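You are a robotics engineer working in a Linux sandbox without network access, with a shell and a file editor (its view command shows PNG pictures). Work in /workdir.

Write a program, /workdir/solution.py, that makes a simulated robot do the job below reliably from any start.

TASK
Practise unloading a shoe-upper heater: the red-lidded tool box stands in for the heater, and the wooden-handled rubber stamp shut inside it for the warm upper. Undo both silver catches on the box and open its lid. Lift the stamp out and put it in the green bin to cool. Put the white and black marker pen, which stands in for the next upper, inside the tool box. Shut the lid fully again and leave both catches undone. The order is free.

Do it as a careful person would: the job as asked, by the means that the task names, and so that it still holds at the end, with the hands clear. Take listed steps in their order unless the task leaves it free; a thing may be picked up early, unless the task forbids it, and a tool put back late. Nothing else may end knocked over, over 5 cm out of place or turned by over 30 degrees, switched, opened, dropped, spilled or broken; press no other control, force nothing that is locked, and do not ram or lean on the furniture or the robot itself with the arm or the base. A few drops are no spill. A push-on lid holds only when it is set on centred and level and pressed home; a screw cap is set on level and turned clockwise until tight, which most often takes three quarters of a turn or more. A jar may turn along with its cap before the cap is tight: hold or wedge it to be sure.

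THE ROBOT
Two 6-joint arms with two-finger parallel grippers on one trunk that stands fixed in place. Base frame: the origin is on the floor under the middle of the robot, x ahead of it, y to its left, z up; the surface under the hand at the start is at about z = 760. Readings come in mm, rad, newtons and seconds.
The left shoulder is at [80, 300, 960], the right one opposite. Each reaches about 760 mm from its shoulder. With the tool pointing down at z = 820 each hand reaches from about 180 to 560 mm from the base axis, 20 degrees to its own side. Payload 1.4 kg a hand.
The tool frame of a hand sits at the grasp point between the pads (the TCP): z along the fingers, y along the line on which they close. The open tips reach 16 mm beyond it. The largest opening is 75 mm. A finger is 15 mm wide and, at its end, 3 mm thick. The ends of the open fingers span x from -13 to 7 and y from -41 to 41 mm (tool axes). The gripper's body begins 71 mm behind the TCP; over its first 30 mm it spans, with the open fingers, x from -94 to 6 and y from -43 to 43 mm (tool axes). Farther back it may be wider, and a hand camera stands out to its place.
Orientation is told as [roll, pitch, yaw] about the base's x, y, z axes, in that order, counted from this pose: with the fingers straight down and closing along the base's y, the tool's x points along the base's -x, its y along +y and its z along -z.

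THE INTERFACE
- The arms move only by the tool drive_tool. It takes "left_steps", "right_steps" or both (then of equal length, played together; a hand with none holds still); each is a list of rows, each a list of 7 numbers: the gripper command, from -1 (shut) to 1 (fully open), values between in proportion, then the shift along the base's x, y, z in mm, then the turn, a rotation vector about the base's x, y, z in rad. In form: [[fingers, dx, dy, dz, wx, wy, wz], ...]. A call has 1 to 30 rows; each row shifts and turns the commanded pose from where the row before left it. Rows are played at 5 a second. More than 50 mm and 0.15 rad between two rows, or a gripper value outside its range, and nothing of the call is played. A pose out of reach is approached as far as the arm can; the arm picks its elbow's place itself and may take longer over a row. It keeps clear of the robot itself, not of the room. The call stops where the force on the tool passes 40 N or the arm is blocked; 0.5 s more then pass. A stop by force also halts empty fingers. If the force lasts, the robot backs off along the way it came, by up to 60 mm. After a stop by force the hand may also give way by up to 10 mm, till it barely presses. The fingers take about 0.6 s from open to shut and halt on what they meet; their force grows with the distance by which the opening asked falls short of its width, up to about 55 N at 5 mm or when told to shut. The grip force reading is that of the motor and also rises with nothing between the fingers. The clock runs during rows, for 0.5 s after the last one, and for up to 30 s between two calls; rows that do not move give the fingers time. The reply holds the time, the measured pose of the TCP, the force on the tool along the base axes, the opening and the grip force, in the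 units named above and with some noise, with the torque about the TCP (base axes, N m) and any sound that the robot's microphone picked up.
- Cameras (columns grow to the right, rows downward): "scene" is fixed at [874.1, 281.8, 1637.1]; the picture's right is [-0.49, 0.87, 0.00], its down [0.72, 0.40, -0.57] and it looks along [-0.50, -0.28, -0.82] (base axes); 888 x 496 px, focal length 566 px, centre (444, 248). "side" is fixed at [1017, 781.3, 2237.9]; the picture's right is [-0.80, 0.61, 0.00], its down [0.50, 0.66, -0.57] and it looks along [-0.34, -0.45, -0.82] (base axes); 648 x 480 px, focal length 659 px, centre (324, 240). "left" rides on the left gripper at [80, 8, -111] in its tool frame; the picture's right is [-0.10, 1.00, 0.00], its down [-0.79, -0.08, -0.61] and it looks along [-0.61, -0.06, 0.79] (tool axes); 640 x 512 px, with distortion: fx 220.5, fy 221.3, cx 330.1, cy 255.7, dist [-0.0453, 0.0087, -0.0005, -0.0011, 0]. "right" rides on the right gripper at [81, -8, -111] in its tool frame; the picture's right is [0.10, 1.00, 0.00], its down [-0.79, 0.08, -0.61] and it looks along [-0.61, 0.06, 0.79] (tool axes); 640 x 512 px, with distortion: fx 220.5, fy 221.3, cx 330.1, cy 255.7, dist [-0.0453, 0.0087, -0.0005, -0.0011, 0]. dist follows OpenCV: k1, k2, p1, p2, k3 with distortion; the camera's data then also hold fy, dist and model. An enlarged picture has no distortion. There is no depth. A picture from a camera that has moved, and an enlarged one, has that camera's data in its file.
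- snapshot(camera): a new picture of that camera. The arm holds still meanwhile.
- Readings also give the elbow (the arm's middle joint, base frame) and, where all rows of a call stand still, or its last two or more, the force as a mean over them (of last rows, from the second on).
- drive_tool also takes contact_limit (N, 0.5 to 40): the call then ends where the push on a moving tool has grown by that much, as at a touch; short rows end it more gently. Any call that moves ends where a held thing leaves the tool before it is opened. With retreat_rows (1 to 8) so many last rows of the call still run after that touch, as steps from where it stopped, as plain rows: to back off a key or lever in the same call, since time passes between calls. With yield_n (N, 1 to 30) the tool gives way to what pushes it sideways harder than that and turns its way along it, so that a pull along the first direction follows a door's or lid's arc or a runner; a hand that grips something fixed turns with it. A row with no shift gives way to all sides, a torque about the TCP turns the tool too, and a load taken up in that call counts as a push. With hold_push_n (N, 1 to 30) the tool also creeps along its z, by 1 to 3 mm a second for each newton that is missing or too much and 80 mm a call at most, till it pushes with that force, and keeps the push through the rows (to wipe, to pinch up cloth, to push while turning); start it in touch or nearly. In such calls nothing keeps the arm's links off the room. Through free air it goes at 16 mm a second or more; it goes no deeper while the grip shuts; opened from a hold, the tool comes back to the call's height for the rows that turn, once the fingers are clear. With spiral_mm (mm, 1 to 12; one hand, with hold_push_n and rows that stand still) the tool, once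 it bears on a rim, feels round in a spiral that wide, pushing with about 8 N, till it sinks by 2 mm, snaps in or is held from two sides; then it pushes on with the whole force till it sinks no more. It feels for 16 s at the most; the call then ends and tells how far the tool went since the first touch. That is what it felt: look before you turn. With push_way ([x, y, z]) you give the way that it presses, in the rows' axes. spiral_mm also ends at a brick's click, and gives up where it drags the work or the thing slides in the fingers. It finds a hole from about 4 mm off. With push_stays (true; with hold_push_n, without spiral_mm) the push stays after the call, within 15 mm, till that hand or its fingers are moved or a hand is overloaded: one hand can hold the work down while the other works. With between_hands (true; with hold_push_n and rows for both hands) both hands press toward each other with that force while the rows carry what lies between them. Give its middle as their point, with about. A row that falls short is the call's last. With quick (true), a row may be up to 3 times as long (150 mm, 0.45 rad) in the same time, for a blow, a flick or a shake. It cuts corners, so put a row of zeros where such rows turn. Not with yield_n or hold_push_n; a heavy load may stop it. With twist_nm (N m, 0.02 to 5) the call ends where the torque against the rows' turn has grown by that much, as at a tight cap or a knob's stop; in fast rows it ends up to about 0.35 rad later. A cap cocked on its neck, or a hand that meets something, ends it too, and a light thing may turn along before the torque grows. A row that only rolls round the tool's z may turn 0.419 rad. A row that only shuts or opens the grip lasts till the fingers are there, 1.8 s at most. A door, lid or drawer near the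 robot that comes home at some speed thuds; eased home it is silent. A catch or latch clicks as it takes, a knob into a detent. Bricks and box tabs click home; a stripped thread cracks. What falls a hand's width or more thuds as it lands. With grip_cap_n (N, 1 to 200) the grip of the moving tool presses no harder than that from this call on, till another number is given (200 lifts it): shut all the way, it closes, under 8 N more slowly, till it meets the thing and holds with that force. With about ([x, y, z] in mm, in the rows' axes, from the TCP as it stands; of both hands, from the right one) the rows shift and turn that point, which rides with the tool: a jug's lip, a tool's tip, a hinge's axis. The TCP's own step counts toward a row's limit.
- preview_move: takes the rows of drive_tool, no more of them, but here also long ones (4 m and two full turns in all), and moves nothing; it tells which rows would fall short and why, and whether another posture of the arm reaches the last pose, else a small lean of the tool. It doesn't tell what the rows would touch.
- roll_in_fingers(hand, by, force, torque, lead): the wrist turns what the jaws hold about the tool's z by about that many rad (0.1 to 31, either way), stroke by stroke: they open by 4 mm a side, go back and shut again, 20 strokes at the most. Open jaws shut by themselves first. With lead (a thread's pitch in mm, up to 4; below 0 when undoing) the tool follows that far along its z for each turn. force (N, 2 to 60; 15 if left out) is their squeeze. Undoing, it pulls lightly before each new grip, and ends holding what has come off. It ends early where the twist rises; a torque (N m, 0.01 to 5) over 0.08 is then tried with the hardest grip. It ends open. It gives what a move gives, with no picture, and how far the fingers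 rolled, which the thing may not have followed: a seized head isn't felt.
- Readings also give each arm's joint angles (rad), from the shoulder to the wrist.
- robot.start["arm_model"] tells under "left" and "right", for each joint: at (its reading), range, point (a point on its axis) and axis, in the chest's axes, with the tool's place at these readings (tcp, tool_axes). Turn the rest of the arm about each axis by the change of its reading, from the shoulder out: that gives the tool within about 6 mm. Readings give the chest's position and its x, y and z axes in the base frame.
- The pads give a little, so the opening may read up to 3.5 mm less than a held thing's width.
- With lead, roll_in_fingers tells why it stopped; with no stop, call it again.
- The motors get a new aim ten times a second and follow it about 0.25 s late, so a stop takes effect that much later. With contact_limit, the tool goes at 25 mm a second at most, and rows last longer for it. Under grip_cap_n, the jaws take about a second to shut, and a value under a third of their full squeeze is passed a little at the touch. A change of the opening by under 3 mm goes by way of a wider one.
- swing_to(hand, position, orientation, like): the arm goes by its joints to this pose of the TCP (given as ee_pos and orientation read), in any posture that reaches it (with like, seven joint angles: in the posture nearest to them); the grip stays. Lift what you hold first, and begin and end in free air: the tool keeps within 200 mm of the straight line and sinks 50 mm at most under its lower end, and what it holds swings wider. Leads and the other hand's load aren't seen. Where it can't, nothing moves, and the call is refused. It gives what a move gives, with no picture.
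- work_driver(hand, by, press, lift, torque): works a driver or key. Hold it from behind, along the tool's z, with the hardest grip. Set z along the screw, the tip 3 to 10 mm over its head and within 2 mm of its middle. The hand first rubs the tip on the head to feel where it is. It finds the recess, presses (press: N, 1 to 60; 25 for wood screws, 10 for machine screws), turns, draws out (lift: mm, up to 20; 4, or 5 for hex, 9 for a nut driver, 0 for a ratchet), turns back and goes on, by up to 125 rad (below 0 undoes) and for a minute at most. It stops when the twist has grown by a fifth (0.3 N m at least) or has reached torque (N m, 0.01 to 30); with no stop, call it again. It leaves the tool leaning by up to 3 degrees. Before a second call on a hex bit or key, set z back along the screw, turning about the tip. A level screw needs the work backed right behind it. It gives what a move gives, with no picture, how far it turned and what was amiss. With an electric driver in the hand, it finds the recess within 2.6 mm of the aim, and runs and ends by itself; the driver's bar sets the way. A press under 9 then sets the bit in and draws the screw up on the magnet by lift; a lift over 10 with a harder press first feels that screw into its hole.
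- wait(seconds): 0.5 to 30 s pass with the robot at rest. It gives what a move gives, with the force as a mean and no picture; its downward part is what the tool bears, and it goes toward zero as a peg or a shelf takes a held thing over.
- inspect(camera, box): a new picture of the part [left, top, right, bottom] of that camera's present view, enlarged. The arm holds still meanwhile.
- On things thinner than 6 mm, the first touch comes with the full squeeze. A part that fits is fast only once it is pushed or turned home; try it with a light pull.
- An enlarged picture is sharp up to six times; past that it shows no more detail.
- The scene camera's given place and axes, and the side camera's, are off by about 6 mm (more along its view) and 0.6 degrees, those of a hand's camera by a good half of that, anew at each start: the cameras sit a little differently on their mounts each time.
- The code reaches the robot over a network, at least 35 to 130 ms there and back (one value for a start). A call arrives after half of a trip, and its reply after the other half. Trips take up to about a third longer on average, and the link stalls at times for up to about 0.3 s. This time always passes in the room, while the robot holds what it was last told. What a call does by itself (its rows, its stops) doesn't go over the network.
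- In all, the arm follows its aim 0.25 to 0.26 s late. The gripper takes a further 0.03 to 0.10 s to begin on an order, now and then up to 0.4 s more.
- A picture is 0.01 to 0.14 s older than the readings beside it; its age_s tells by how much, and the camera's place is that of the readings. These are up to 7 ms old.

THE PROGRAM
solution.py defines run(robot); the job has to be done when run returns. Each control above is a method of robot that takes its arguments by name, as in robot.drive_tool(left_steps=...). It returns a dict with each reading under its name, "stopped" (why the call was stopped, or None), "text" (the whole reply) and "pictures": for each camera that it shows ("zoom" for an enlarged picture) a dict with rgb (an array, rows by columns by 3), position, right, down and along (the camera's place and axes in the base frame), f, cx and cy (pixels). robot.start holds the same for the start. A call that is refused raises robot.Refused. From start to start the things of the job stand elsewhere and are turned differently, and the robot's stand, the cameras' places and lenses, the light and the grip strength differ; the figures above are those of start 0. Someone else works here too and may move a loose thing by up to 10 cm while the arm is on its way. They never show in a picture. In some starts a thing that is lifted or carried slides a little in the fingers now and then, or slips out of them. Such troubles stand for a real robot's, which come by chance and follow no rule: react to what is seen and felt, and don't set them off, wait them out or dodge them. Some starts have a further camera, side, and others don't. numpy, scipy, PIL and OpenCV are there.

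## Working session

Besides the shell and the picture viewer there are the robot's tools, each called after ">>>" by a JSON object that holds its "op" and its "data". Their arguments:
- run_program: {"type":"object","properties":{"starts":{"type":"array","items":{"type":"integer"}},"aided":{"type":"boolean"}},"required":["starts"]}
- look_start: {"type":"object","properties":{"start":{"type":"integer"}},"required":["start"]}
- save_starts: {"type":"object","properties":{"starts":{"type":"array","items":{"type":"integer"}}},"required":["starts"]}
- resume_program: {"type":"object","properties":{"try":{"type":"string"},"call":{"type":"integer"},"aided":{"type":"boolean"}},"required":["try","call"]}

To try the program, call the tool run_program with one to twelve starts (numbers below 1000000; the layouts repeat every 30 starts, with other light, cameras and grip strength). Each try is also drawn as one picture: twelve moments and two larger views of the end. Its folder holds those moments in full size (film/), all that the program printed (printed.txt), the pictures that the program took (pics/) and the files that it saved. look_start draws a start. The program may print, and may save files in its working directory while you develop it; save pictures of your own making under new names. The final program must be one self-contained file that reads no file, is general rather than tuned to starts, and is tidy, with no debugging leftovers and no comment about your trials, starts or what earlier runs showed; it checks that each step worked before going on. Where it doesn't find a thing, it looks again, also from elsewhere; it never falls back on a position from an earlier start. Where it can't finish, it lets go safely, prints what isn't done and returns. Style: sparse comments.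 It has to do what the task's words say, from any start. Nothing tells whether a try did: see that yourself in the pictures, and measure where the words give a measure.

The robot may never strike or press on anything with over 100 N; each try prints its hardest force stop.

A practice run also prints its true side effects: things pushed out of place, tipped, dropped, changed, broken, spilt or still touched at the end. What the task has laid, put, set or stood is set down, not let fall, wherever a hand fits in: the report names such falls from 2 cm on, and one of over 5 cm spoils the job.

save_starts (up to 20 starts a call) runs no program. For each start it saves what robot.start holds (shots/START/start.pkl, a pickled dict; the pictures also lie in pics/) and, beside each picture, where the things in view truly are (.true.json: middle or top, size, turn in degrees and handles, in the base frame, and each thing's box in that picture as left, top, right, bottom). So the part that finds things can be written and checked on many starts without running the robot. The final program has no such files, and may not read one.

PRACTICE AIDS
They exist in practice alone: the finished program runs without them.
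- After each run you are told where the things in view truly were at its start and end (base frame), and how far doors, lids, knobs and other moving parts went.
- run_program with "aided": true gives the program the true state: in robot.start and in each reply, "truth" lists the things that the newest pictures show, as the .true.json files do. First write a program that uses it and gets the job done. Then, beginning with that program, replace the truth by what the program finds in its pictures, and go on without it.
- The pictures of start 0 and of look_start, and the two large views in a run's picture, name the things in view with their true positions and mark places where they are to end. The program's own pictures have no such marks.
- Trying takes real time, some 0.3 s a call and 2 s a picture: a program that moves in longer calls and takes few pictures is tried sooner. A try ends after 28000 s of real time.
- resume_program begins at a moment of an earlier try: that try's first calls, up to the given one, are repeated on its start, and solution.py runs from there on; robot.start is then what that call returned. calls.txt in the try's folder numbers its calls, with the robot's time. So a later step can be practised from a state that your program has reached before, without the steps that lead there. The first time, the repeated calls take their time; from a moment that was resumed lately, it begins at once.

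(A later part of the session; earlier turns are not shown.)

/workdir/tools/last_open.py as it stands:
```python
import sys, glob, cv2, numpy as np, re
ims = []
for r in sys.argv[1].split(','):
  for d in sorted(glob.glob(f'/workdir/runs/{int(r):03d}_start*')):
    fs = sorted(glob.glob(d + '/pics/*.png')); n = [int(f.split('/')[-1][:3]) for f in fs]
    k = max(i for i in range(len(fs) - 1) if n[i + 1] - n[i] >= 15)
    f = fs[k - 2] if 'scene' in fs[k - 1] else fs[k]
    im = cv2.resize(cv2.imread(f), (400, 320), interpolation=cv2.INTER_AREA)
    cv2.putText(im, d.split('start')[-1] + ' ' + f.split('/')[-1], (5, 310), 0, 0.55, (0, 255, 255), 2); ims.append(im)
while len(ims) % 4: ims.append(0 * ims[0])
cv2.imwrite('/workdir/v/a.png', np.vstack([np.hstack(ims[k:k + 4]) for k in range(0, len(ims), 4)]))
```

>>> {"op": "run_program", "data": {"starts": [3020,3018,3026,3003,3009,3024,3001,3006,3014,3027]}}

```text
start 3020: the program ran to its end; ended at 407 s after 251 calls; force stops 0; side effects: none; picture: runs/057_start3020/film.png
truly, at the start (base frame, mm): left tool box catch middle [645.0, 291.0, 880.0], turned to 0.1 degrees (shut 0.0, open 80.0); right tool box catch middle [487.0, 133.0, 880.0], turned to 0.1 degrees (shut 0.0, open 80.0); tool box lid middle [646.0, 132.0, 927.0], turned to -0.0 degrees (shut 0.0, open 105.0); counting bin middle [394.0, -161.0, 795.0], turned 131.0 degrees; marker pen middle [600.0, -172.0, 769.0], turned -2.0 degrees; tool box middle [645.0, 133.0, 821.0], turned -135.0 degrees; ink pad middle [509.0, -297.0, 768.0], turned -135.0 degrees; paper packing slip middle [231.0, -139.0, 760.0], its own corners [[243.0, -49.0, 761.0], [142.0, -158.0, 760.0], [219.0, -229.0, 760.0], [320.0, -121.0, 761.0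]], 100% lying open; battery fan speed dial middle [653.0, -398.0, 807.0], turned to 0.0 degrees (shut 0.0, open 120.0); battery fan middle [647.0, -468.0, 959.0], turned 175.0 degrees; battery fan vanes middle [650.0, -427.0, 1025.0], turned to 0.0 degrees (shut 0.0, open 180.0); reject bin middle [803.0, -343.0, 805.0], turned -135.0 degrees
truly, at the end (base frame, mm): left tool box catch middle [631.0, 302.0, 854.0], turned to 80.0 degrees (shut 0.0, open 80.0); right tool box catch middle [470.0, 147.0, 854.0], turned to 80.0 degrees (shut 0.0, open 80.0); tool box lid middle [638.0, 134.0, 927.0], turned to -0.0 degrees (shut 0.0, open 105.0); rubber stamp middle [401.0, -154.0, 803.0], turned -178.0 degrees; counting bin middle [394.0, -160.0, 795.0], turned 131.0 degrees; tool box middle [638.0, 135.0, 821.0], turned -136.0 degrees; battery fan vanes middle [650.0, -427.0, 1025.0], turned to 0.0 degrees (shut 0.0, open 180.0); ink pad middle [509.0, -297.0, 768.0], turned -135.0 degrees; battery fan middle [647.0, -468.0, 959.0], turned 175.0 degrees; paper packing slip middle [231.0, -139.0, 760.0], its own corners [[243.0, -49.0, 761.0], [142.0, -158.0, 760.0], [219.0, -229.0, 760.0], [320.0, -121.0, 761.0]], 100% lying open; battery fan speed dial middle [653.0, -398.0, 807.0], turned to 0.0 degrees (shut 0.0, open 120.0)
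truly, parts that move: left tool box catch turns from 0 (shut) to 80 (open) degrees: 0.1 at the start, 0 to 80 on the way, 80 at the end; right tool box catch turns from 0 (shut) to 80 (open) degrees: 0.1 at the start, 0 to 80 on the way, 80 at the end; tool box lid turns from 0 (shut) to 105 (open) degrees: -0 at the start, -0 to 105 on the way, -0 at the end; battery fan speed dial turns from 0 (shut) to 120 (open) degrees: 0 at the start, 0 to 0 on the way, 0 at the end; battery fan vanes turns from 0 (shut) to 180 (open) degrees: 0 at the start, 0 to 0 on the way, 0 at the end

start 3018: the program ran to its end; ended at 506 s after 295 calls; force stops 0; side effects: none; picture: runs/057_start3018/film.png
truly, at the start (base frame, mm): left tool box catch middle [610.0, 256.0, 880.0], turned to 0.1 degrees (shut 0.0, open 80.0); right tool box catch middle [451.0, 97.0, 880.0], turned to 0.1 degrees (shut 0.0, open 80.0); tool box lid middle [610.0, 97.0, 927.0], turned to -0.0 degrees (shut 0.0, open 105.0); rubber stamp middle [576.0, 60.0, 803.0], turned -135.0 degrees; counting bin middle [348.0, -66.0, 795.0], turned -55.0 degrees; marker pen middle [642.0, -177.0, 769.0], turned 161.0 degrees; tool box middle [610.0, 97.0, 821.0], turned -135.0 degrees; ink pad middle [474.0, -332.0, 768.0], turned -135.0 degrees; paper packing slip middle [196.0, -175.0, 760.0], its own corners [[208.0, -85.0, 761.0], [107.0, -193.0, 760.0], [184.0, -265.0, 760.0], [285.0, -156.0, 761.0]], 100% lying open; battery fan speed dial middle [617.0, -433.0, 807.0], turned to 0.0 degrees (shut 0.0, open 120.0); battery fan middle [611.0, -503.0, 959.0], turned 175.0 degrees; battery fan vanes middle [615.0, -462.0, 1025.0], turned to 0.0 degrees (shut 0.0, open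 180.0); reject bin middle [767.0, -378.0, 805.0], turned -135.0 degrees; small washer middle [823.0, -267.0, 765.0], turned -113.0 degrees
truly, at the end (base frame, mm): left tool box catch middle [596.0, 270.0, 854.0], turned to 80.0 degrees (shut 0.0, open 80.0); right tool box catch middle [433.0, 116.0, 854.0], turned to 80.0 degrees (shut 0.0, open 80.0); tool box lid middle [601.0, 102.0, 927.0], turned to -0.0 degrees (shut 0.0, open 105.0); rubber stamp middle [348.0, -67.0, 803.0], turned -133.0 degrees; counting bin middle [348.0, -67.0, 795.0], turned -55.0 degrees; tool box middle [600.0, 102.0, 821.0], turned -137.0 degrees; battery fan vanes middle [615.0, -462.0, 1025.0], turned to 0.0 degrees (shut 0.0, open 180.0); ink pad middle [474.0, -332.0, 768.0], turned -135.0 degrees; battery fan middle [611.0, -503.0, 959.0], turned 175.0 degrees; paper packing slip middle [196.0, -175.0, 760.0], its own corners [[208.0, -85.0, 761.0], [107.0, -193.0, 760.0], [184.0, -265.0, 760.0], [285.0, -156.0, 761.0]], 100% lying open; battery fan speed dial middle [617.0, -433.0, 807.0], turned to 0.0 degrees (shut 0.0, open 120.0)
truly, parts that move: left tool box catch turns from 0 (shut) to 80 (open) degrees: 0.1 at the start, 0 to 80 on the way, 80 at the end; right tool box catch turns from 0 (shut) to 80 (open) degrees: 0.1 at the start, 0 to 80 on the way, 80 at the end; tool box lid turns from 0 (shut) to 105 (open) degrees: -0 at the start, -0 to 105 on the way, -0 at the end; battery fan speed dial turns from 0 (shut) to 120 (open) degrees: 0 at the start, 0 to 0 on the way, 0 at the end; battery fan vanes turns from 0 (shut) to 180 (open) degrees: 0 at the start, 0 to 0 on the way, 0 at the end
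A step failed: the marker pen is no longer where it was.

start 3026: the program ran to its end; ended at 403 s after 247 calls; force stops 0; side effects: none; picture: runs/057_start3026/film.png
truly, at the start (base frame, mm): left tool box catch middle [610.0, 256.0, 880.0], turned to 0.1 degrees (shut 0.0, open 80.0); right tool box catch middle [451.0, 97.0, 880.0], turned to 0.1 degrees (shut 0.0, open 80.0); tool box lid middle [610.0, 97.0, 927.0], turned to -0.0 degrees (shut 0.0, open 105.0); rubber stamp middle [576.0, 60.0, 803.0], turned -135.0 degrees; counting bin middle [313.0, -70.0, 795.0], turned 133.0 degrees; marker pen middle [422.0, -125.0, 769.0], turned 21.0 degrees; tool box middle [610.0, 97.0, 821.0], turned -135.0 degrees; ink pad middle [474.0, -332.0, 768.0], turned -135.0 degrees; paper packing slip middle [196.0, -175.0, 760.0], its own corners [[208.0, -85.0, 761.0], [107.0, -193.0, 760.0], [184.0, -265.0, 760.0], [285.0, -156.0, 761.0]], 100% lying open; battery fan speed dial middle [617.0, -433.0, 807.0], turned to 0.0 degrees (shut 0.0, open 120.0); battery fan middle [611.0, -503.0, 959.0], turned 175.0 degrees; battery fan vanes middle [615.0, -462.0, 1025.0], turned to 0.0 degrees (shut 0.0, open 180.0); reject bin middle [767.0, -378.0, 805.0], turned -135.0 degrees; rusty small nut middle [764.0, -403.0, 769.0], turned -90.0 degrees; rusty lock nut middle [781.0, -364.0, 770.0], turned -115.0 degrees; small washer middle [814.0, -238.0, 765.0], turned -106.0 degrees
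truly, at the end (base frame, mm): left tool box catch middle [596.0, 269.0, 854.0], turned to 80.0 degrees (shut 0.0, open 80.0); right tool box catch middle [435.0, 114.0, 854.0], turned to 80.0 degrees (shut 0.0, open 80.0); tool box lid middle [602.0, 101.0, 927.0], turned to -0.0 degrees (shut 0.0, open 105.0); rubber stamp middle [310.0, -60.0, 803.0], turned -169.0 degrees; counting bin middle [312.0, -68.0, 795.0], turned 133.0 degrees; tool box middle [602.0, 101.0, 821.0], turned -136.0 degrees; battery fan vanes middle [615.0, -462.0, 1025.0], turned to 0.0 degrees (shut 0.0, open 180.0); ink pad middle [474.0, -332.0, 768.0], turned -135.0 degrees; battery fan middle [611.0, -503.0, 959.0], turned 175.0 degrees; paper packing slip middle [196.0, -175.0, 760.0], its own corners [[208.0, -85.0, 761.0], [107.0, -193.0, 760.0], [184.0, -265.0, 760.0], [285.0, -156.0, 761.0]], 100% lying open; battery fan speed dial middle [617.0, -433.0, 807.0], turned to 0.0 degrees (shut 0.0, open 120.0)
truly, parts that move: left tool box catch turns from 0 (shut) to 80 (open) degrees: 0.1 at the start, 0 to 80 on the way, 80 at the end; right tool box catch turns from 0 (shut) to 80 (open) degrees: 0.1 at the start, 0 to 80 on the way, 80 at the end; tool box lid turns from 0 (shut) to 105 (open) degrees: -0 at the start, -0 to 105 on the way, -0 at the end; battery fan speed dial turns from 0 (shut) to 120 (open) degrees: 0 at the start, 0 to 0 on the way, 0 at the end; battery fan vanes turns from 0 (shut) to 180 (open) degrees: 0 at the start, 0 to 0 on the way, 0 at the end

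start 3003: the program ran to its end; ended at 405 s after 247 calls; force stops 0; side effects: none; picture: runs/057_start3003/film.png
truly, at the start (base frame, mm): left tool box catch middle [574.0, 220.0, 880.0], turned to 0.1 degrees (shut 0.0, open 80.0); right tool box catch middle [416.0, 62.0, 880.0], turned to 0.1 degrees (shut 0.0, open 80.0); tool box lid middle [575.0, 62.0, 927.0], turned to -0.0 degrees (shut 0.0, open 105.0); rubber stamp middle [541.0, 25.0, 803.0], turned -135.0 degrees; counting bin middle [359.0, -156.0, 795.0], turned -126.0 degrees; marker pen middle [523.0, -242.0, 769.0], turned -1.0 degrees; tool box middle [575.0, 62.0, 821.0], turned -135.0 degrees; ink pad middle [438.0, -368.0, 768.0], turned -135.0 degrees; battery fan speed dial middle [582.0, -469.0, 807.0], turned to 0.0 degrees (shut 0.0, open 120.0); paper packing slip middle [161.0, -210.0, 760.0], its own corners [[173.0, -120.0, 761.0], [72.0, -228.0, 760.0], [148.0, -300.0, 760.0], [249.0, -192.0, 761.0]], 100% lying open; battery fan middle [576.0, -539.0, 959.0], turned 175.0 degrees; battery fan vanes middle [579.0, -497.0, 1025.0], turned to 0.0 degrees (shut 0.0, open 180.0); reject bin middle [732.0, -414.0, 805.0], turned -135.0 degrees; rusty small nut middle [728.0, -438.0, 769.0], turned -90.0 degrees; rusty lock nut middle [746.0, -400.0, 770.0], turned -115.0 degrees; small washer middle [788.0, -302.0, 765.0], turned -113.0 degrees
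truly, at the end (base frame, mm): left tool box catch middle [564.0, 232.0, 854.0], turned to 80.0 degrees (shut 0.0, open 80.0); right tool box catch middle [404.0, 75.0, 854.0], turned to 80.0 degrees (shut 0.0, open 80.0); tool box lid middle [572.0, 64.0, 927.0], turned to -0.0 degrees (shut 0.0, open 105.0); rubber stamp middle [360.0, -160.0, 803.0], turned -172.0 degrees; counting bin middle [359.0, -156.0, 795.0], turned -126.0 degrees; tool box middle [572.0, 64.0, 821.0], turned -136.0 degrees; battery fan vanes middle [579.0, -497.0, 1025.0], turned to 0.0 degrees (shut 0.0, open 180.0); ink pad middle [438.0, -368.0, 768.0], turned -135.0 degrees; battery fan middle [576.0, -539.0, 959.0], turned 175.0 degrees; battery fan speed dial middle [582.0, -469.0, 807.0], turned to 0.0 degrees (shut 0.0, open 120.0); paper packing slip middle [161.0, -210.0, 760.0], its own corners [[173.0, -120.0, 761.0], [72.0, -228.0, 760.0], [148.0, -300.0, 760.0], [249.0, -192.0, 761.0]], 100% lying open
truly, parts that move: left tool box catch turns from 0 (shut) to 80 (open) degrees: 0.1 at the start, 0 to 80 on the way, 80 at the end; right tool box catch turns from 0 (shut) to 80 (open) degrees: 0.1 at the start, 0 to 80 on the way, 80 at the end; tool box lid turns from 0 (shut) to 105 (open) degrees: -0 at the start, -0 to 105 on the way, -0 at the end; battery fan speed dial turns from 0 (shut) to 120 (open) degrees: 0 at the start, 0 to 0 on the way, 0 at the end; battery fan vanes turns from 0 (shut) to 180 (open) degrees: 0 at the start, 0 to 0 on the way, 0 at the end

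start 3009: the program ran to its end; ended at 431 s after 259 calls; force stops 0; side effects: none; picture: runs/057_start3009/film.png
truly, at the start (base frame, mm): left tool box catch middle [574.0, 220.0, 880.0], turned to 0.1 degrees (shut 0.0, open 80.0); right tool box catch middle [416.0, 62.0, 880.0], turned to 0.1 degrees (shut 0.0, open 80.0); tool box lid middle [575.0, 62.0, 927.0], turned to -0.0 degrees (shut 0.0, open 105.0); rubber stamp middle [541.0, 25.0, 803.0], turned -135.0 degrees; counting bin middle [306.0, -118.0, 795.0], turned -68.0 degrees; marker pen middle [404.0, -231.0, 769.0], turned -129.0 degrees; tool box middle [575.0, 62.0, 821.0], turned -135.0 degrees; ink pad middle [438.0, -368.0, 768.0], turned -135.0 degrees; battery fan speed dial middle [582.0, -469.0, 807.0], turned to 0.0 degrees (shut 0.0, open 120.0); paper packing slip middle [161.0, -210.0, 760.0], its own corners [[173.0, -120.0, 761.0], [72.0, -228.0, 760.0], [148.0, -300.0, 760.0], [249.0, -192.0, 761.0]], 100% lying open; battery fan middle [576.0, -539.0, 959.0], turned 175.0 degrees; battery fan vanes middle [579.0, -497.0, 1025.0], turned to 0.0 degrees (shut 0.0, open 180.0); reject bin middle [732.0, -414.0, 805.0], turned -135.0 degrees; rusty small nut middle [728.0, -438.0, 769.0], turned -90.0 degrees; small washer middle [807.0, -292.0, 766.0], turned -105.0 degrees; small washer middle [810.0, -270.0, 765.0], turned -88.0 degrees
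truly, at the end (base frame, mm): left tool box catch middle [563.0, 232.0, 854.0], turned to 80.0 degrees (shut 0.0, open 80.0); right tool box catch middle [404.0, 75.0, 854.0], turned to 80.0 degrees (shut 0.0, open 80.0); tool box lid middle [572.0, 64.0, 927.0], turned to -0.0 degrees (shut 0.0, open 105.0); rubber stamp middle [310.0, -111.0, 803.0], turned -154.0 degrees; counting bin middle [306.0, -118.0, 795.0], turned -68.0 degrees; tool box middle [571.0, 64.0, 821.0], turned -136.0 degrees; battery fan vanes middle [579.0, -497.0, 1025.0], turned to 0.0 degrees (shut 0.0, open 180.0); ink pad middle [438.0, -368.0, 768.0], turned -135.0 degrees; battery fan middle [576.0, -539.0, 959.0], turned 175.0 degrees; paper packing slip middle [161.0, -210.0, 760.0], its own corners [[173.0, -120.0, 761.0], [72.0, -228.0, 760.0], [148.0, -300.0, 760.0], [249.0, -192.0, 761.0]], 100% lying open; battery fan speed dial middle [582.0, -469.0, 807.0], turned to 0.0 degrees (shut 0.0, open 120.0)
truly, parts that move: left tool box catch turns from 0 (shut) to 80 (open) degrees: 0.1 at the start, 0 to 80 on the way, 80 at the end; right tool box catch turns from 0 (shut) to 80 (open) degrees: 0.1 at the start, 0 to 80 on the way, 80 at the end; tool box lid turns from 0 (shut) to 105 (open) degrees: -0 at the start, -0 to 105 on the way, -0 at the end; battery fan speed dial turns from 0 (shut) to 120 (open) degrees: 0 at the start, 0 to 0 on the way, 0 at the end; battery fan vanes turns from 0 (shut) to 180 (open) degrees: 0 at the start, 0 to 0 on the way, 0 at the end

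start 3024: the program ran to its end; ended at 423 s after 252 calls; force stops 0; side effects: none; picture: runs/057_start3024/film.png
truly, at the start (base frame, mm): left tool box catch middle [574.0, 150.0, 880.0], turned to 0.1 degrees (shut 0.0, open 80.0); right tool box catch middle [416.0, -9.0, 880.0], turned to 0.1 degrees (shut 0.0, open 80.0); tool box lid middle [575.0, -9.0, 927.0], turned to -0.0 degrees (shut 0.0, open 105.0); counting bin middle [297.0, -164.0, 795.0], turned 33.0 degrees; marker pen middle [544.0, -308.0, 769.0], turned 13.0 degrees; tool box middle [575.0, -9.0, 821.0], turned -135.0 degrees; ink pad middle [438.0, -438.0, 768.0], turned -135.0 degrees; paper packing slip middle [161.0, -281.0, 760.0], its own corners [[173.0, -191.0, 761.0], [72.0, -299.0, 760.0], [148.0, -371.0, 760.0], [249.0, -262.0, 761.0]], 100% lying open; battery fan speed dial middle [582.0, -540.0, 807.0], turned to 0.0 degrees (shut 0.0, open 120.0); battery fan vanes middle [579.0, -568.0, 1025.0], turned to 0.0 degrees (shut 0.0, open 180.0); battery fan middle [576.0, -609.0, 959.0], turned 175.0 degrees; reject bin middle [732.0, -484.0, 805.0], turned -135.0 degrees; rusty small nut middle [728.0, -509.0, 769.0], turned -90.0 degrees; small washer middle [788.0, -373.0, 765.0], turned -113.0 degrees; small washer middle [807.0, -362.0, 766.0], turned -105.0 degrees; small washer middle [816.0, -382.0, 766.0], turned -84.0 degrees
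truly, at the end (base frame, mm): left tool box catch middle [559.0, 161.0, 854.0], turned to 80.0 degrees (shut 0.0, open 80.0); right tool box catch middle [402.0, 2.0, 854.0], turned to 80.0 degrees (shut 0.0, open 80.0); tool box lid middle [570.0, -7.0, 927.0], turned to -0.0 degrees (shut 0.0, open 105.0); rubber stamp middle [297.0, -167.0, 803.0], turned -42.0 degrees; counting bin middle [297.0, -164.0, 795.0], turned 33.0 degrees; tool box middle [569.0, -6.0, 821.0], turned -135.0 degrees; battery fan vanes middle [579.0, -568.0, 1025.0], turned to 0.0 degrees (shut 0.0, open 180.0); ink pad middle [438.0, -438.0, 768.0], turned -135.0 degrees; paper packing slip middle [161.0, -281.0, 760.0], its own corners [[173.0, -191.0, 761.0], [72.0, -299.0, 760.0], [148.0, -371.0, 760.0], [249.0, -262.0, 761.0]], 100% lying open; battery fan middle [576.0, -609.0, 959.0], turned 175.0 degrees; battery fan speed dial middle [582.0, -540.0, 807.0], turned to 0.0 degrees (shut 0.0, open 120.0)
truly, parts that move: left tool box catch turns from 0 (shut) to 80 (open) degrees: 0.1 at the start, 0 to 80 on the way, 80 at the end; right tool box catch turns from 0 (shut) to 80 (open) degrees: 0.1 at the start, 0 to 80 on the way, 80 at the end; tool box lid turns from 0 (shut) to 105 (open) degrees: -0 at the start, -0 to 105 on the way, -0 at the end; battery fan speed dial turns from 0 (shut) to 120 (open) degrees: 0 at the start, 0 to 0 on the way, 0 at the end; battery fan vanes turns from 0 (shut) to 180 (open) degrees: 0 at the start, 0 to 0 on the way, 0 at the end

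start 3001: the program ran to its end; ended at 535 s after 296 calls; force stops 0; side effects: none; picture: runs/057_start3001/film.png
truly, at the start (base frame, mm): left tool box catch middle [574.0, 220.0, 880.0], turned to 0.1 degrees (shut 0.0, open 80.0); right tool box catch middle [416.0, 62.0, 880.0], turned to 0.1 degrees (shut 0.0, open 80.0); tool box lid middle [575.0, 62.0, 927.0], turned to -0.0 degrees (shut 0.0, open 105.0); rubber stamp middle [541.0, 25.0, 803.0], turned -135.0 degrees; counting bin middle [304.0, -107.0, 795.0], turned -14.0 degrees; marker pen middle [588.0, -157.0, 769.0], turned -138.0 degrees; tool box middle [575.0, 62.0, 821.0], turned -135.0 degrees; ink pad middle [438.0, -368.0, 768.0], turned -135.0 degrees; battery fan speed dial middle [582.0, -469.0, 807.0], turned to 0.0 degrees (shut 0.0, open 120.0); paper packing slip middle [161.0, -210.0, 760.0], its own corners [[173.0, -120.0, 761.0], [72.0, -228.0, 760.0], [148.0, -300.0, 760.0], [249.0, -192.0, 761.0]], 100% lying open; battery fan middle [576.0, -539.0, 959.0], turned 175.0 degrees; battery fan vanes middle [579.0, -497.0, 1025.0], turned to 0.0 degrees (shut 0.0, open 180.0); reject bin middle [732.0, -414.0, 805.0], turned -135.0 degrees; rusty small nut middle [728.0, -438.0, 769.0], turned -90.0 degrees; small washer middle [778.0, -273.0, 765.0], turned -106.0 degrees; small washer middle [788.0, -302.0, 765.0], turned -113.0 degrees
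truly, at the end (base frame, mm): left tool box catch middle [562.0, 233.0, 854.0], turned to 80.0 degrees (shut 0.0, open 80.0); right tool box catch middle [403.0, 76.0, 854.0], turned to 80.0 degrees (shut 0.0, open 80.0); tool box lid middle [571.0, 65.0, 927.0], turned to -0.0 degrees (shut 0.0, open 105.0); rubber stamp middle [302.0, -104.0, 803.0], turned -139.0 degrees; counting bin middle [304.0, -108.0, 795.0], turned -14.0 degrees; tool box middle [570.0, 65.0, 821.0], turned -135.0 degrees; battery fan vanes middle [579.0, -497.0, 1025.0], turned to 0.0 degrees (shut 0.0, open 180.0); ink pad middle [438.0, -368.0, 768.0], turned -135.0 degrees; battery fan middle [576.0, -539.0, 959.0], turned 175.0 degrees; battery fan speed dial middle [582.0, -469.0, 807.0], turned to 0.0 degrees (shut 0.0, open 120.0); paper packing slip middle [161.0, -210.0, 760.0], its own corners [[173.0, -120.0, 761.0], [72.0, -228.0, 760.0], [148.0, -300.0, 760.0], [249.0, -192.0, 761.0]], 100% lying open
truly, parts that move: left tool box catch turns from 0 (shut) to 80 (open) degrees: 0.1 at the start, 0.1 to 80 on the way, 80 at the end; right tool box catch turns from 0 (shut) to 80 (open) degrees: 0.1 at the start, 0 to 80 on the way, 80 at the end; tool box lid turns from 0 (shut) to 105 (open) degrees: -0 at the start, -0 to 105 on the way, -0 at the end; battery fan speed dial turns from 0 (shut) to 120 (open) degrees: 0 at the start, 0 to 0 on the way, 0 at the end; battery fan vanes turns from 0 (shut) to 180 (open) degrees: 0 at the start, 0 to 0 on the way, 0 at the end

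start 3006: the program ran to its end; ended at 450 s after 270 calls; force stops 0; side effects: none; picture: runs/057_start3006/film.png
truly, at the start (base frame, mm): left tool box catch middle [539.0, 256.0, 880.0], turned to 0.1 degrees (shut 0.0, open 80.0); right tool box catch middle [381.0, 97.0, 880.0], turned to 0.1 degrees (shut 0.0, open 80.0); tool box lid middle [539.0, 97.0, 927.0], turned to -0.0 degrees (shut 0.0, open 105.0); rubber stamp middle [506.0, 60.0, 803.0], turned -135.0 degrees; counting bin middle [312.0, -93.0, 795.0], turned -149.0 degrees; marker pen middle [292.0, -224.0, 769.0], turned -54.0 degrees; tool box middle [539.0, 97.0, 821.0], turned -135.0 degrees; ink pad middle [403.0, -332.0, 768.0], turned -135.0 degrees; battery fan speed dial middle [547.0, -433.0, 807.0], turned to 0.0 degrees (shut 0.0, open 120.0); battery fan middle [541.0, -503.0, 959.0], turned 175.0 degrees; battery fan vanes middle [544.0, -462.0, 1025.0], turned to 0.0 degrees (shut 0.0, open 180.0); paper packing slip middle [125.0, -175.0, 760.0], its own corners [[137.0, -85.0, 761.0], [36.0, -193.0, 760.0], [113.0, -265.0, 760.0], [214.0, -156.0, 761.0]], 100% lying open; reject bin middle [697.0, -378.0, 805.0], turned -135.0 degrees; rusty small nut middle [693.0, -403.0, 769.0], turned -90.0 degrees; rusty lock nut middle [711.0, -364.0, 770.0], turned -115.0 degrees; small washer middle [743.0, -238.0, 765.0], turned -106.0 degrees
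truly, at the end (base frame, mm): left tool box catch middle [521.0, 268.0, 854.0], turned to 80.0 degrees (shut 0.0, open 80.0); right tool box catch middle [365.0, 107.0, 854.0], turned to 80.0 degrees (shut 0.0, open 80.0); tool box lid middle [533.0, 100.0, 927.0], turned to -0.0 degrees (shut 0.0, open 105.0); rubber stamp middle [311.0, -90.0, 803.0], turned -109.0 degrees; counting bin middle [312.0, -93.0, 795.0], turned -149.0 degrees; tool box middle [533.0, 100.0, 821.0], turned -134.0 degrees; battery fan vanes middle [544.0, -462.0, 1025.0], turned to 0.0 degrees (shut 0.0, open 180.0); ink pad middle [403.0, -332.0, 768.0], turned -135.0 degrees; battery fan middle [541.0, -503.0, 959.0], turned 175.0 degrees; battery fan speed dial middle [547.0, -433.0, 807.0], turned to 0.0 degrees (shut 0.0, open 120.0); paper packing slip middle [125.0, -175.0, 760.0], its own corners [[137.0, -85.0, 761.0], [36.0, -193.0, 760.0], [113.0, -265.0, 760.0], [214.0, -156.0, 761.0]], 100% lying open
truly, parts that move: left tool box catch turns from 0 (shut) to 80 (open) degrees: 0.1 at the start, 0 to 80 on the way, 80 at the end; right tool box catch turns from 0 (shut) to 80 (open) degrees: 0.1 at the start, 0 to 80 on the way, 80 at the end; tool box lid turns from 0 (shut) to 105 (open) degrees: -0 at the start, -0 to 105 on the way, -0 at the end; battery fan speed dial turns from 0 (shut) to 120 (open) degrees: 0 at the start, 0 to 0 on the way, 0 at the end; battery fan vanes turns from 0 (shut) to 180 (open) degrees: 0 at the start, 0 to 0 on the way, 0 at the end

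start 3014: the program ran to its end; ended at 453 s after 261 calls; force stops 0; side effects: none; picture: runs/057_start3014/film.png
truly, at the start (base frame, mm): left tool box catch middle [610.0, 185.0, 880.0], turned to 0.1 degrees (shut 0.0, open 80.0); right tool box catch middle [451.0, 27.0, 880.0], turned to 0.1 degrees (shut 0.0, open 80.0); tool box lid middle [610.0, 26.0, 927.0], turned to -0.0 degrees (shut 0.0, open 105.0); counting bin middle [397.0, -240.0, 795.0], turned -129.0 degrees; marker pen middle [609.0, -271.0, 769.0], turned 34.0 degrees; tool box middle [610.0, 27.0, 821.0], turned -135.0 degrees; ink pad middle [474.0, -403.0, 768.0], turned -135.0 degrees; paper packing slip middle [196.0, -245.0, 760.0], its own corners [[208.0, -155.0, 761.0], [107.0, -264.0, 760.0], [184.0, -335.0, 760.0], [285.0, -227.0, 761.0]], 100% lying open; battery fan speed dial middle [617.0, -504.0, 807.0], turned to 0.0 degrees (shut 0.0, open 120.0); battery fan middle [611.0, -574.0, 959.0], turned 175.0 degrees; battery fan vanes middle [615.0, -533.0, 1025.0], turned to 0.0 degrees (shut 0.0, open 180.0); reject bin middle [767.0, -449.0, 805.0], turned -135.0 degrees; rusty small nut middle [764.0, -474.0, 769.0], turned -90.0 degrees; small washer middle [823.0, -338.0, 765.0], turned -113.0 degrees
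truly, at the end (base frame, mm): left tool box catch middle [596.0, 198.0, 854.0], turned to 80.0 degrees (shut 0.0, open 80.0); right tool box catch middle [436.0, 41.0, 854.0], turned to 80.0 degrees (shut 0.0, open 80.0); tool box lid middle [604.0, 30.0, 927.0], turned to -0.0 degrees (shut 0.0, open 105.0); rubber stamp middle [394.0, -240.0, 803.0], turned -131.0 degrees; counting bin middle [397.0, -241.0, 795.0], turned -129.0 degrees; tool box middle [604.0, 30.0, 821.0], turned -136.0 degrees; battery fan vanes middle [615.0, -533.0, 1025.0], turned to 0.0 degrees (shut 0.0, open 180.0); ink pad middle [474.0, -403.0, 768.0], turned -135.0 degrees; paper packing slip middle [196.0, -245.0, 760.0], its own corners [[208.0, -155.0, 761.0], [107.0, -264.0, 760.0], [184.0, -335.0, 760.0], [285.0, -227.0, 761.0]], 100% lying open; battery fan middle [611.0, -574.0, 959.0], turned 175.0 degrees; battery fan speed dial middle [617.0, -504.0, 807.0], turned to 0.0 degrees (shut 0.0, open 120.0)
truly, parts that move: left tool box catch turns from 0 (shut) to 80 (open) degrees: 0.1 at the start, -0 to 80 on the way, 80 at the end; right tool box catch turns from 0 (shut) to 80 (open) degrees: 0.1 at the start, 0 to 80 on the way, 80 at the end; tool box lid turns from 0 (shut) to 105 (open) degrees: -0 at the start, -0 to 105 on the way, -0 at the end; battery fan speed dial turns from 0 (shut) to 120 (open) degrees: 0 at the start, 0 to 0 on the way, 0 at the end; battery fan vanes turns from 0 (shut) to 180 (open) degrees: 0 at the start, 0 to 0 on the way, 0 at the end

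start 3027: the program ran to its end; ended at 566 s after 344 calls; force stops 0; side effects: none; picture: runs/057_start3027/film.png
truly, at the start (base frame, mm): left tool box catch middle [450.0, 162.0, 880.0], turned to 0.1 degrees (shut 0.0, open 80.0); right tool box catch middle [450.0, -62.0, 880.0], turned to 0.1 degrees (shut 0.0, open 80.0); tool box lid middle [563.0, 50.0, 927.0], turned to -0.0 degrees (shut 0.0, open 105.0); counting bin middle [486.0, -267.0, 795.0], turned -129.0 degrees; marker pen middle [735.0, -92.0, 769.0], turned -125.0 degrees; tool box middle [562.0, 50.0, 821.0], turned -90.0 degrees; paper packing slip middle [462.0, -435.0, 760.0], its own corners [[407.0, -363.0, 761.0], [412.0, -511.0, 760.0], [517.0, -507.0, 760.0], [512.0, -359.0, 761.0]], 100% lying open; ink pad middle [770.0, -350.0, 768.0], turned -90.0 degrees; washer middle [691.0, 417.0, 771.0], turned 115.0 degrees; washer middle [698.0, 444.0, 768.0], turned -146.0 degrees; washer middle [671.0, 504.0, 770.0], turned 23.0 degrees; washer middle [655.0, 531.0, 771.0], turned 153.0 degrees; washer middle [687.0, 473.0, 772.0], turned 103.0 degrees; washer middle [695.0, 469.0, 770.0], turned 106.0 degrees; washer middle [721.0, 412.0, 774.0], turned 63.0 degrees
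truly, at the end (base frame, mm): left tool box catch middle [426.0, 171.0, 854.0], turned to 80.0 degrees (shut 0.0, open 80.0); right tool box catch middle [427.0, -53.0, 854.0], turned to 80.0 degrees (shut 0.0, open 80.0); tool box lid middle [552.0, 60.0, 927.0], turned to -0.0 degrees (shut 0.0, open 105.0); rubber stamp middle [477.0, -268.0, 803.0], turned -89.0 degrees; counting bin middle [485.0, -269.0, 795.0], turned -129.0 degrees; tool box middle [552.0, 60.0, 821.0], turned -90.0 degrees; paper packing slip middle [462.0, -435.0, 760.0], its own corners [[407.0, -363.0, 761.0], [412.0, -511.0, 760.0], [517.0, -507.0, 760.0], [512.0, -359.0, 761.0]], 100% lying open
truly, parts that move: left tool box catch turns from 0 (shut) to 80 (open) degrees: 0.1 at the start, 0 to 80 on the way, 80 at the end; right tool box catch turns from 0 (shut) to 80 (open) degrees: 0.1 at the start, 0 to 80 on the way, 80 at the end; tool box lid turns from 0 (shut) to 105 (open) degrees: -0 at the start, -0 to 105 on the way, -0 at the end; battery fan vanes turns from 0 (shut) to 180 (open) degrees: 0 at the start, 0 to 0 on the way, 0 at the end; battery fan speed dial turns from 0 (shut) to 120 (open) degrees: 0 at the start, 0 to 0 on the way, 0 at the end
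```

```bash
cd /workdir; python3 tools/last_open.py 57; tail -n 5 runs/057_*/printed.txt | grep -v '^$'
```

```text
==> runs/057_start3001/printed.txt <==
==> runs/057_start3003/printed.txt <==
==> runs/057_start3006/printed.txt <==
==> runs/057_start3009/printed.txt <==
==> runs/057_start3014/printed.txt <==
==> runs/057_start3018/printed.txt <==
A step failed: the marker pen is no longer where it was.
==> runs/057_start3020/printed.txt <==
==> runs/057_start3024/printed.txt <==
==> runs/057_start3026/printed.txt <==
==> runs/057_start3027/printed.txt <==
```

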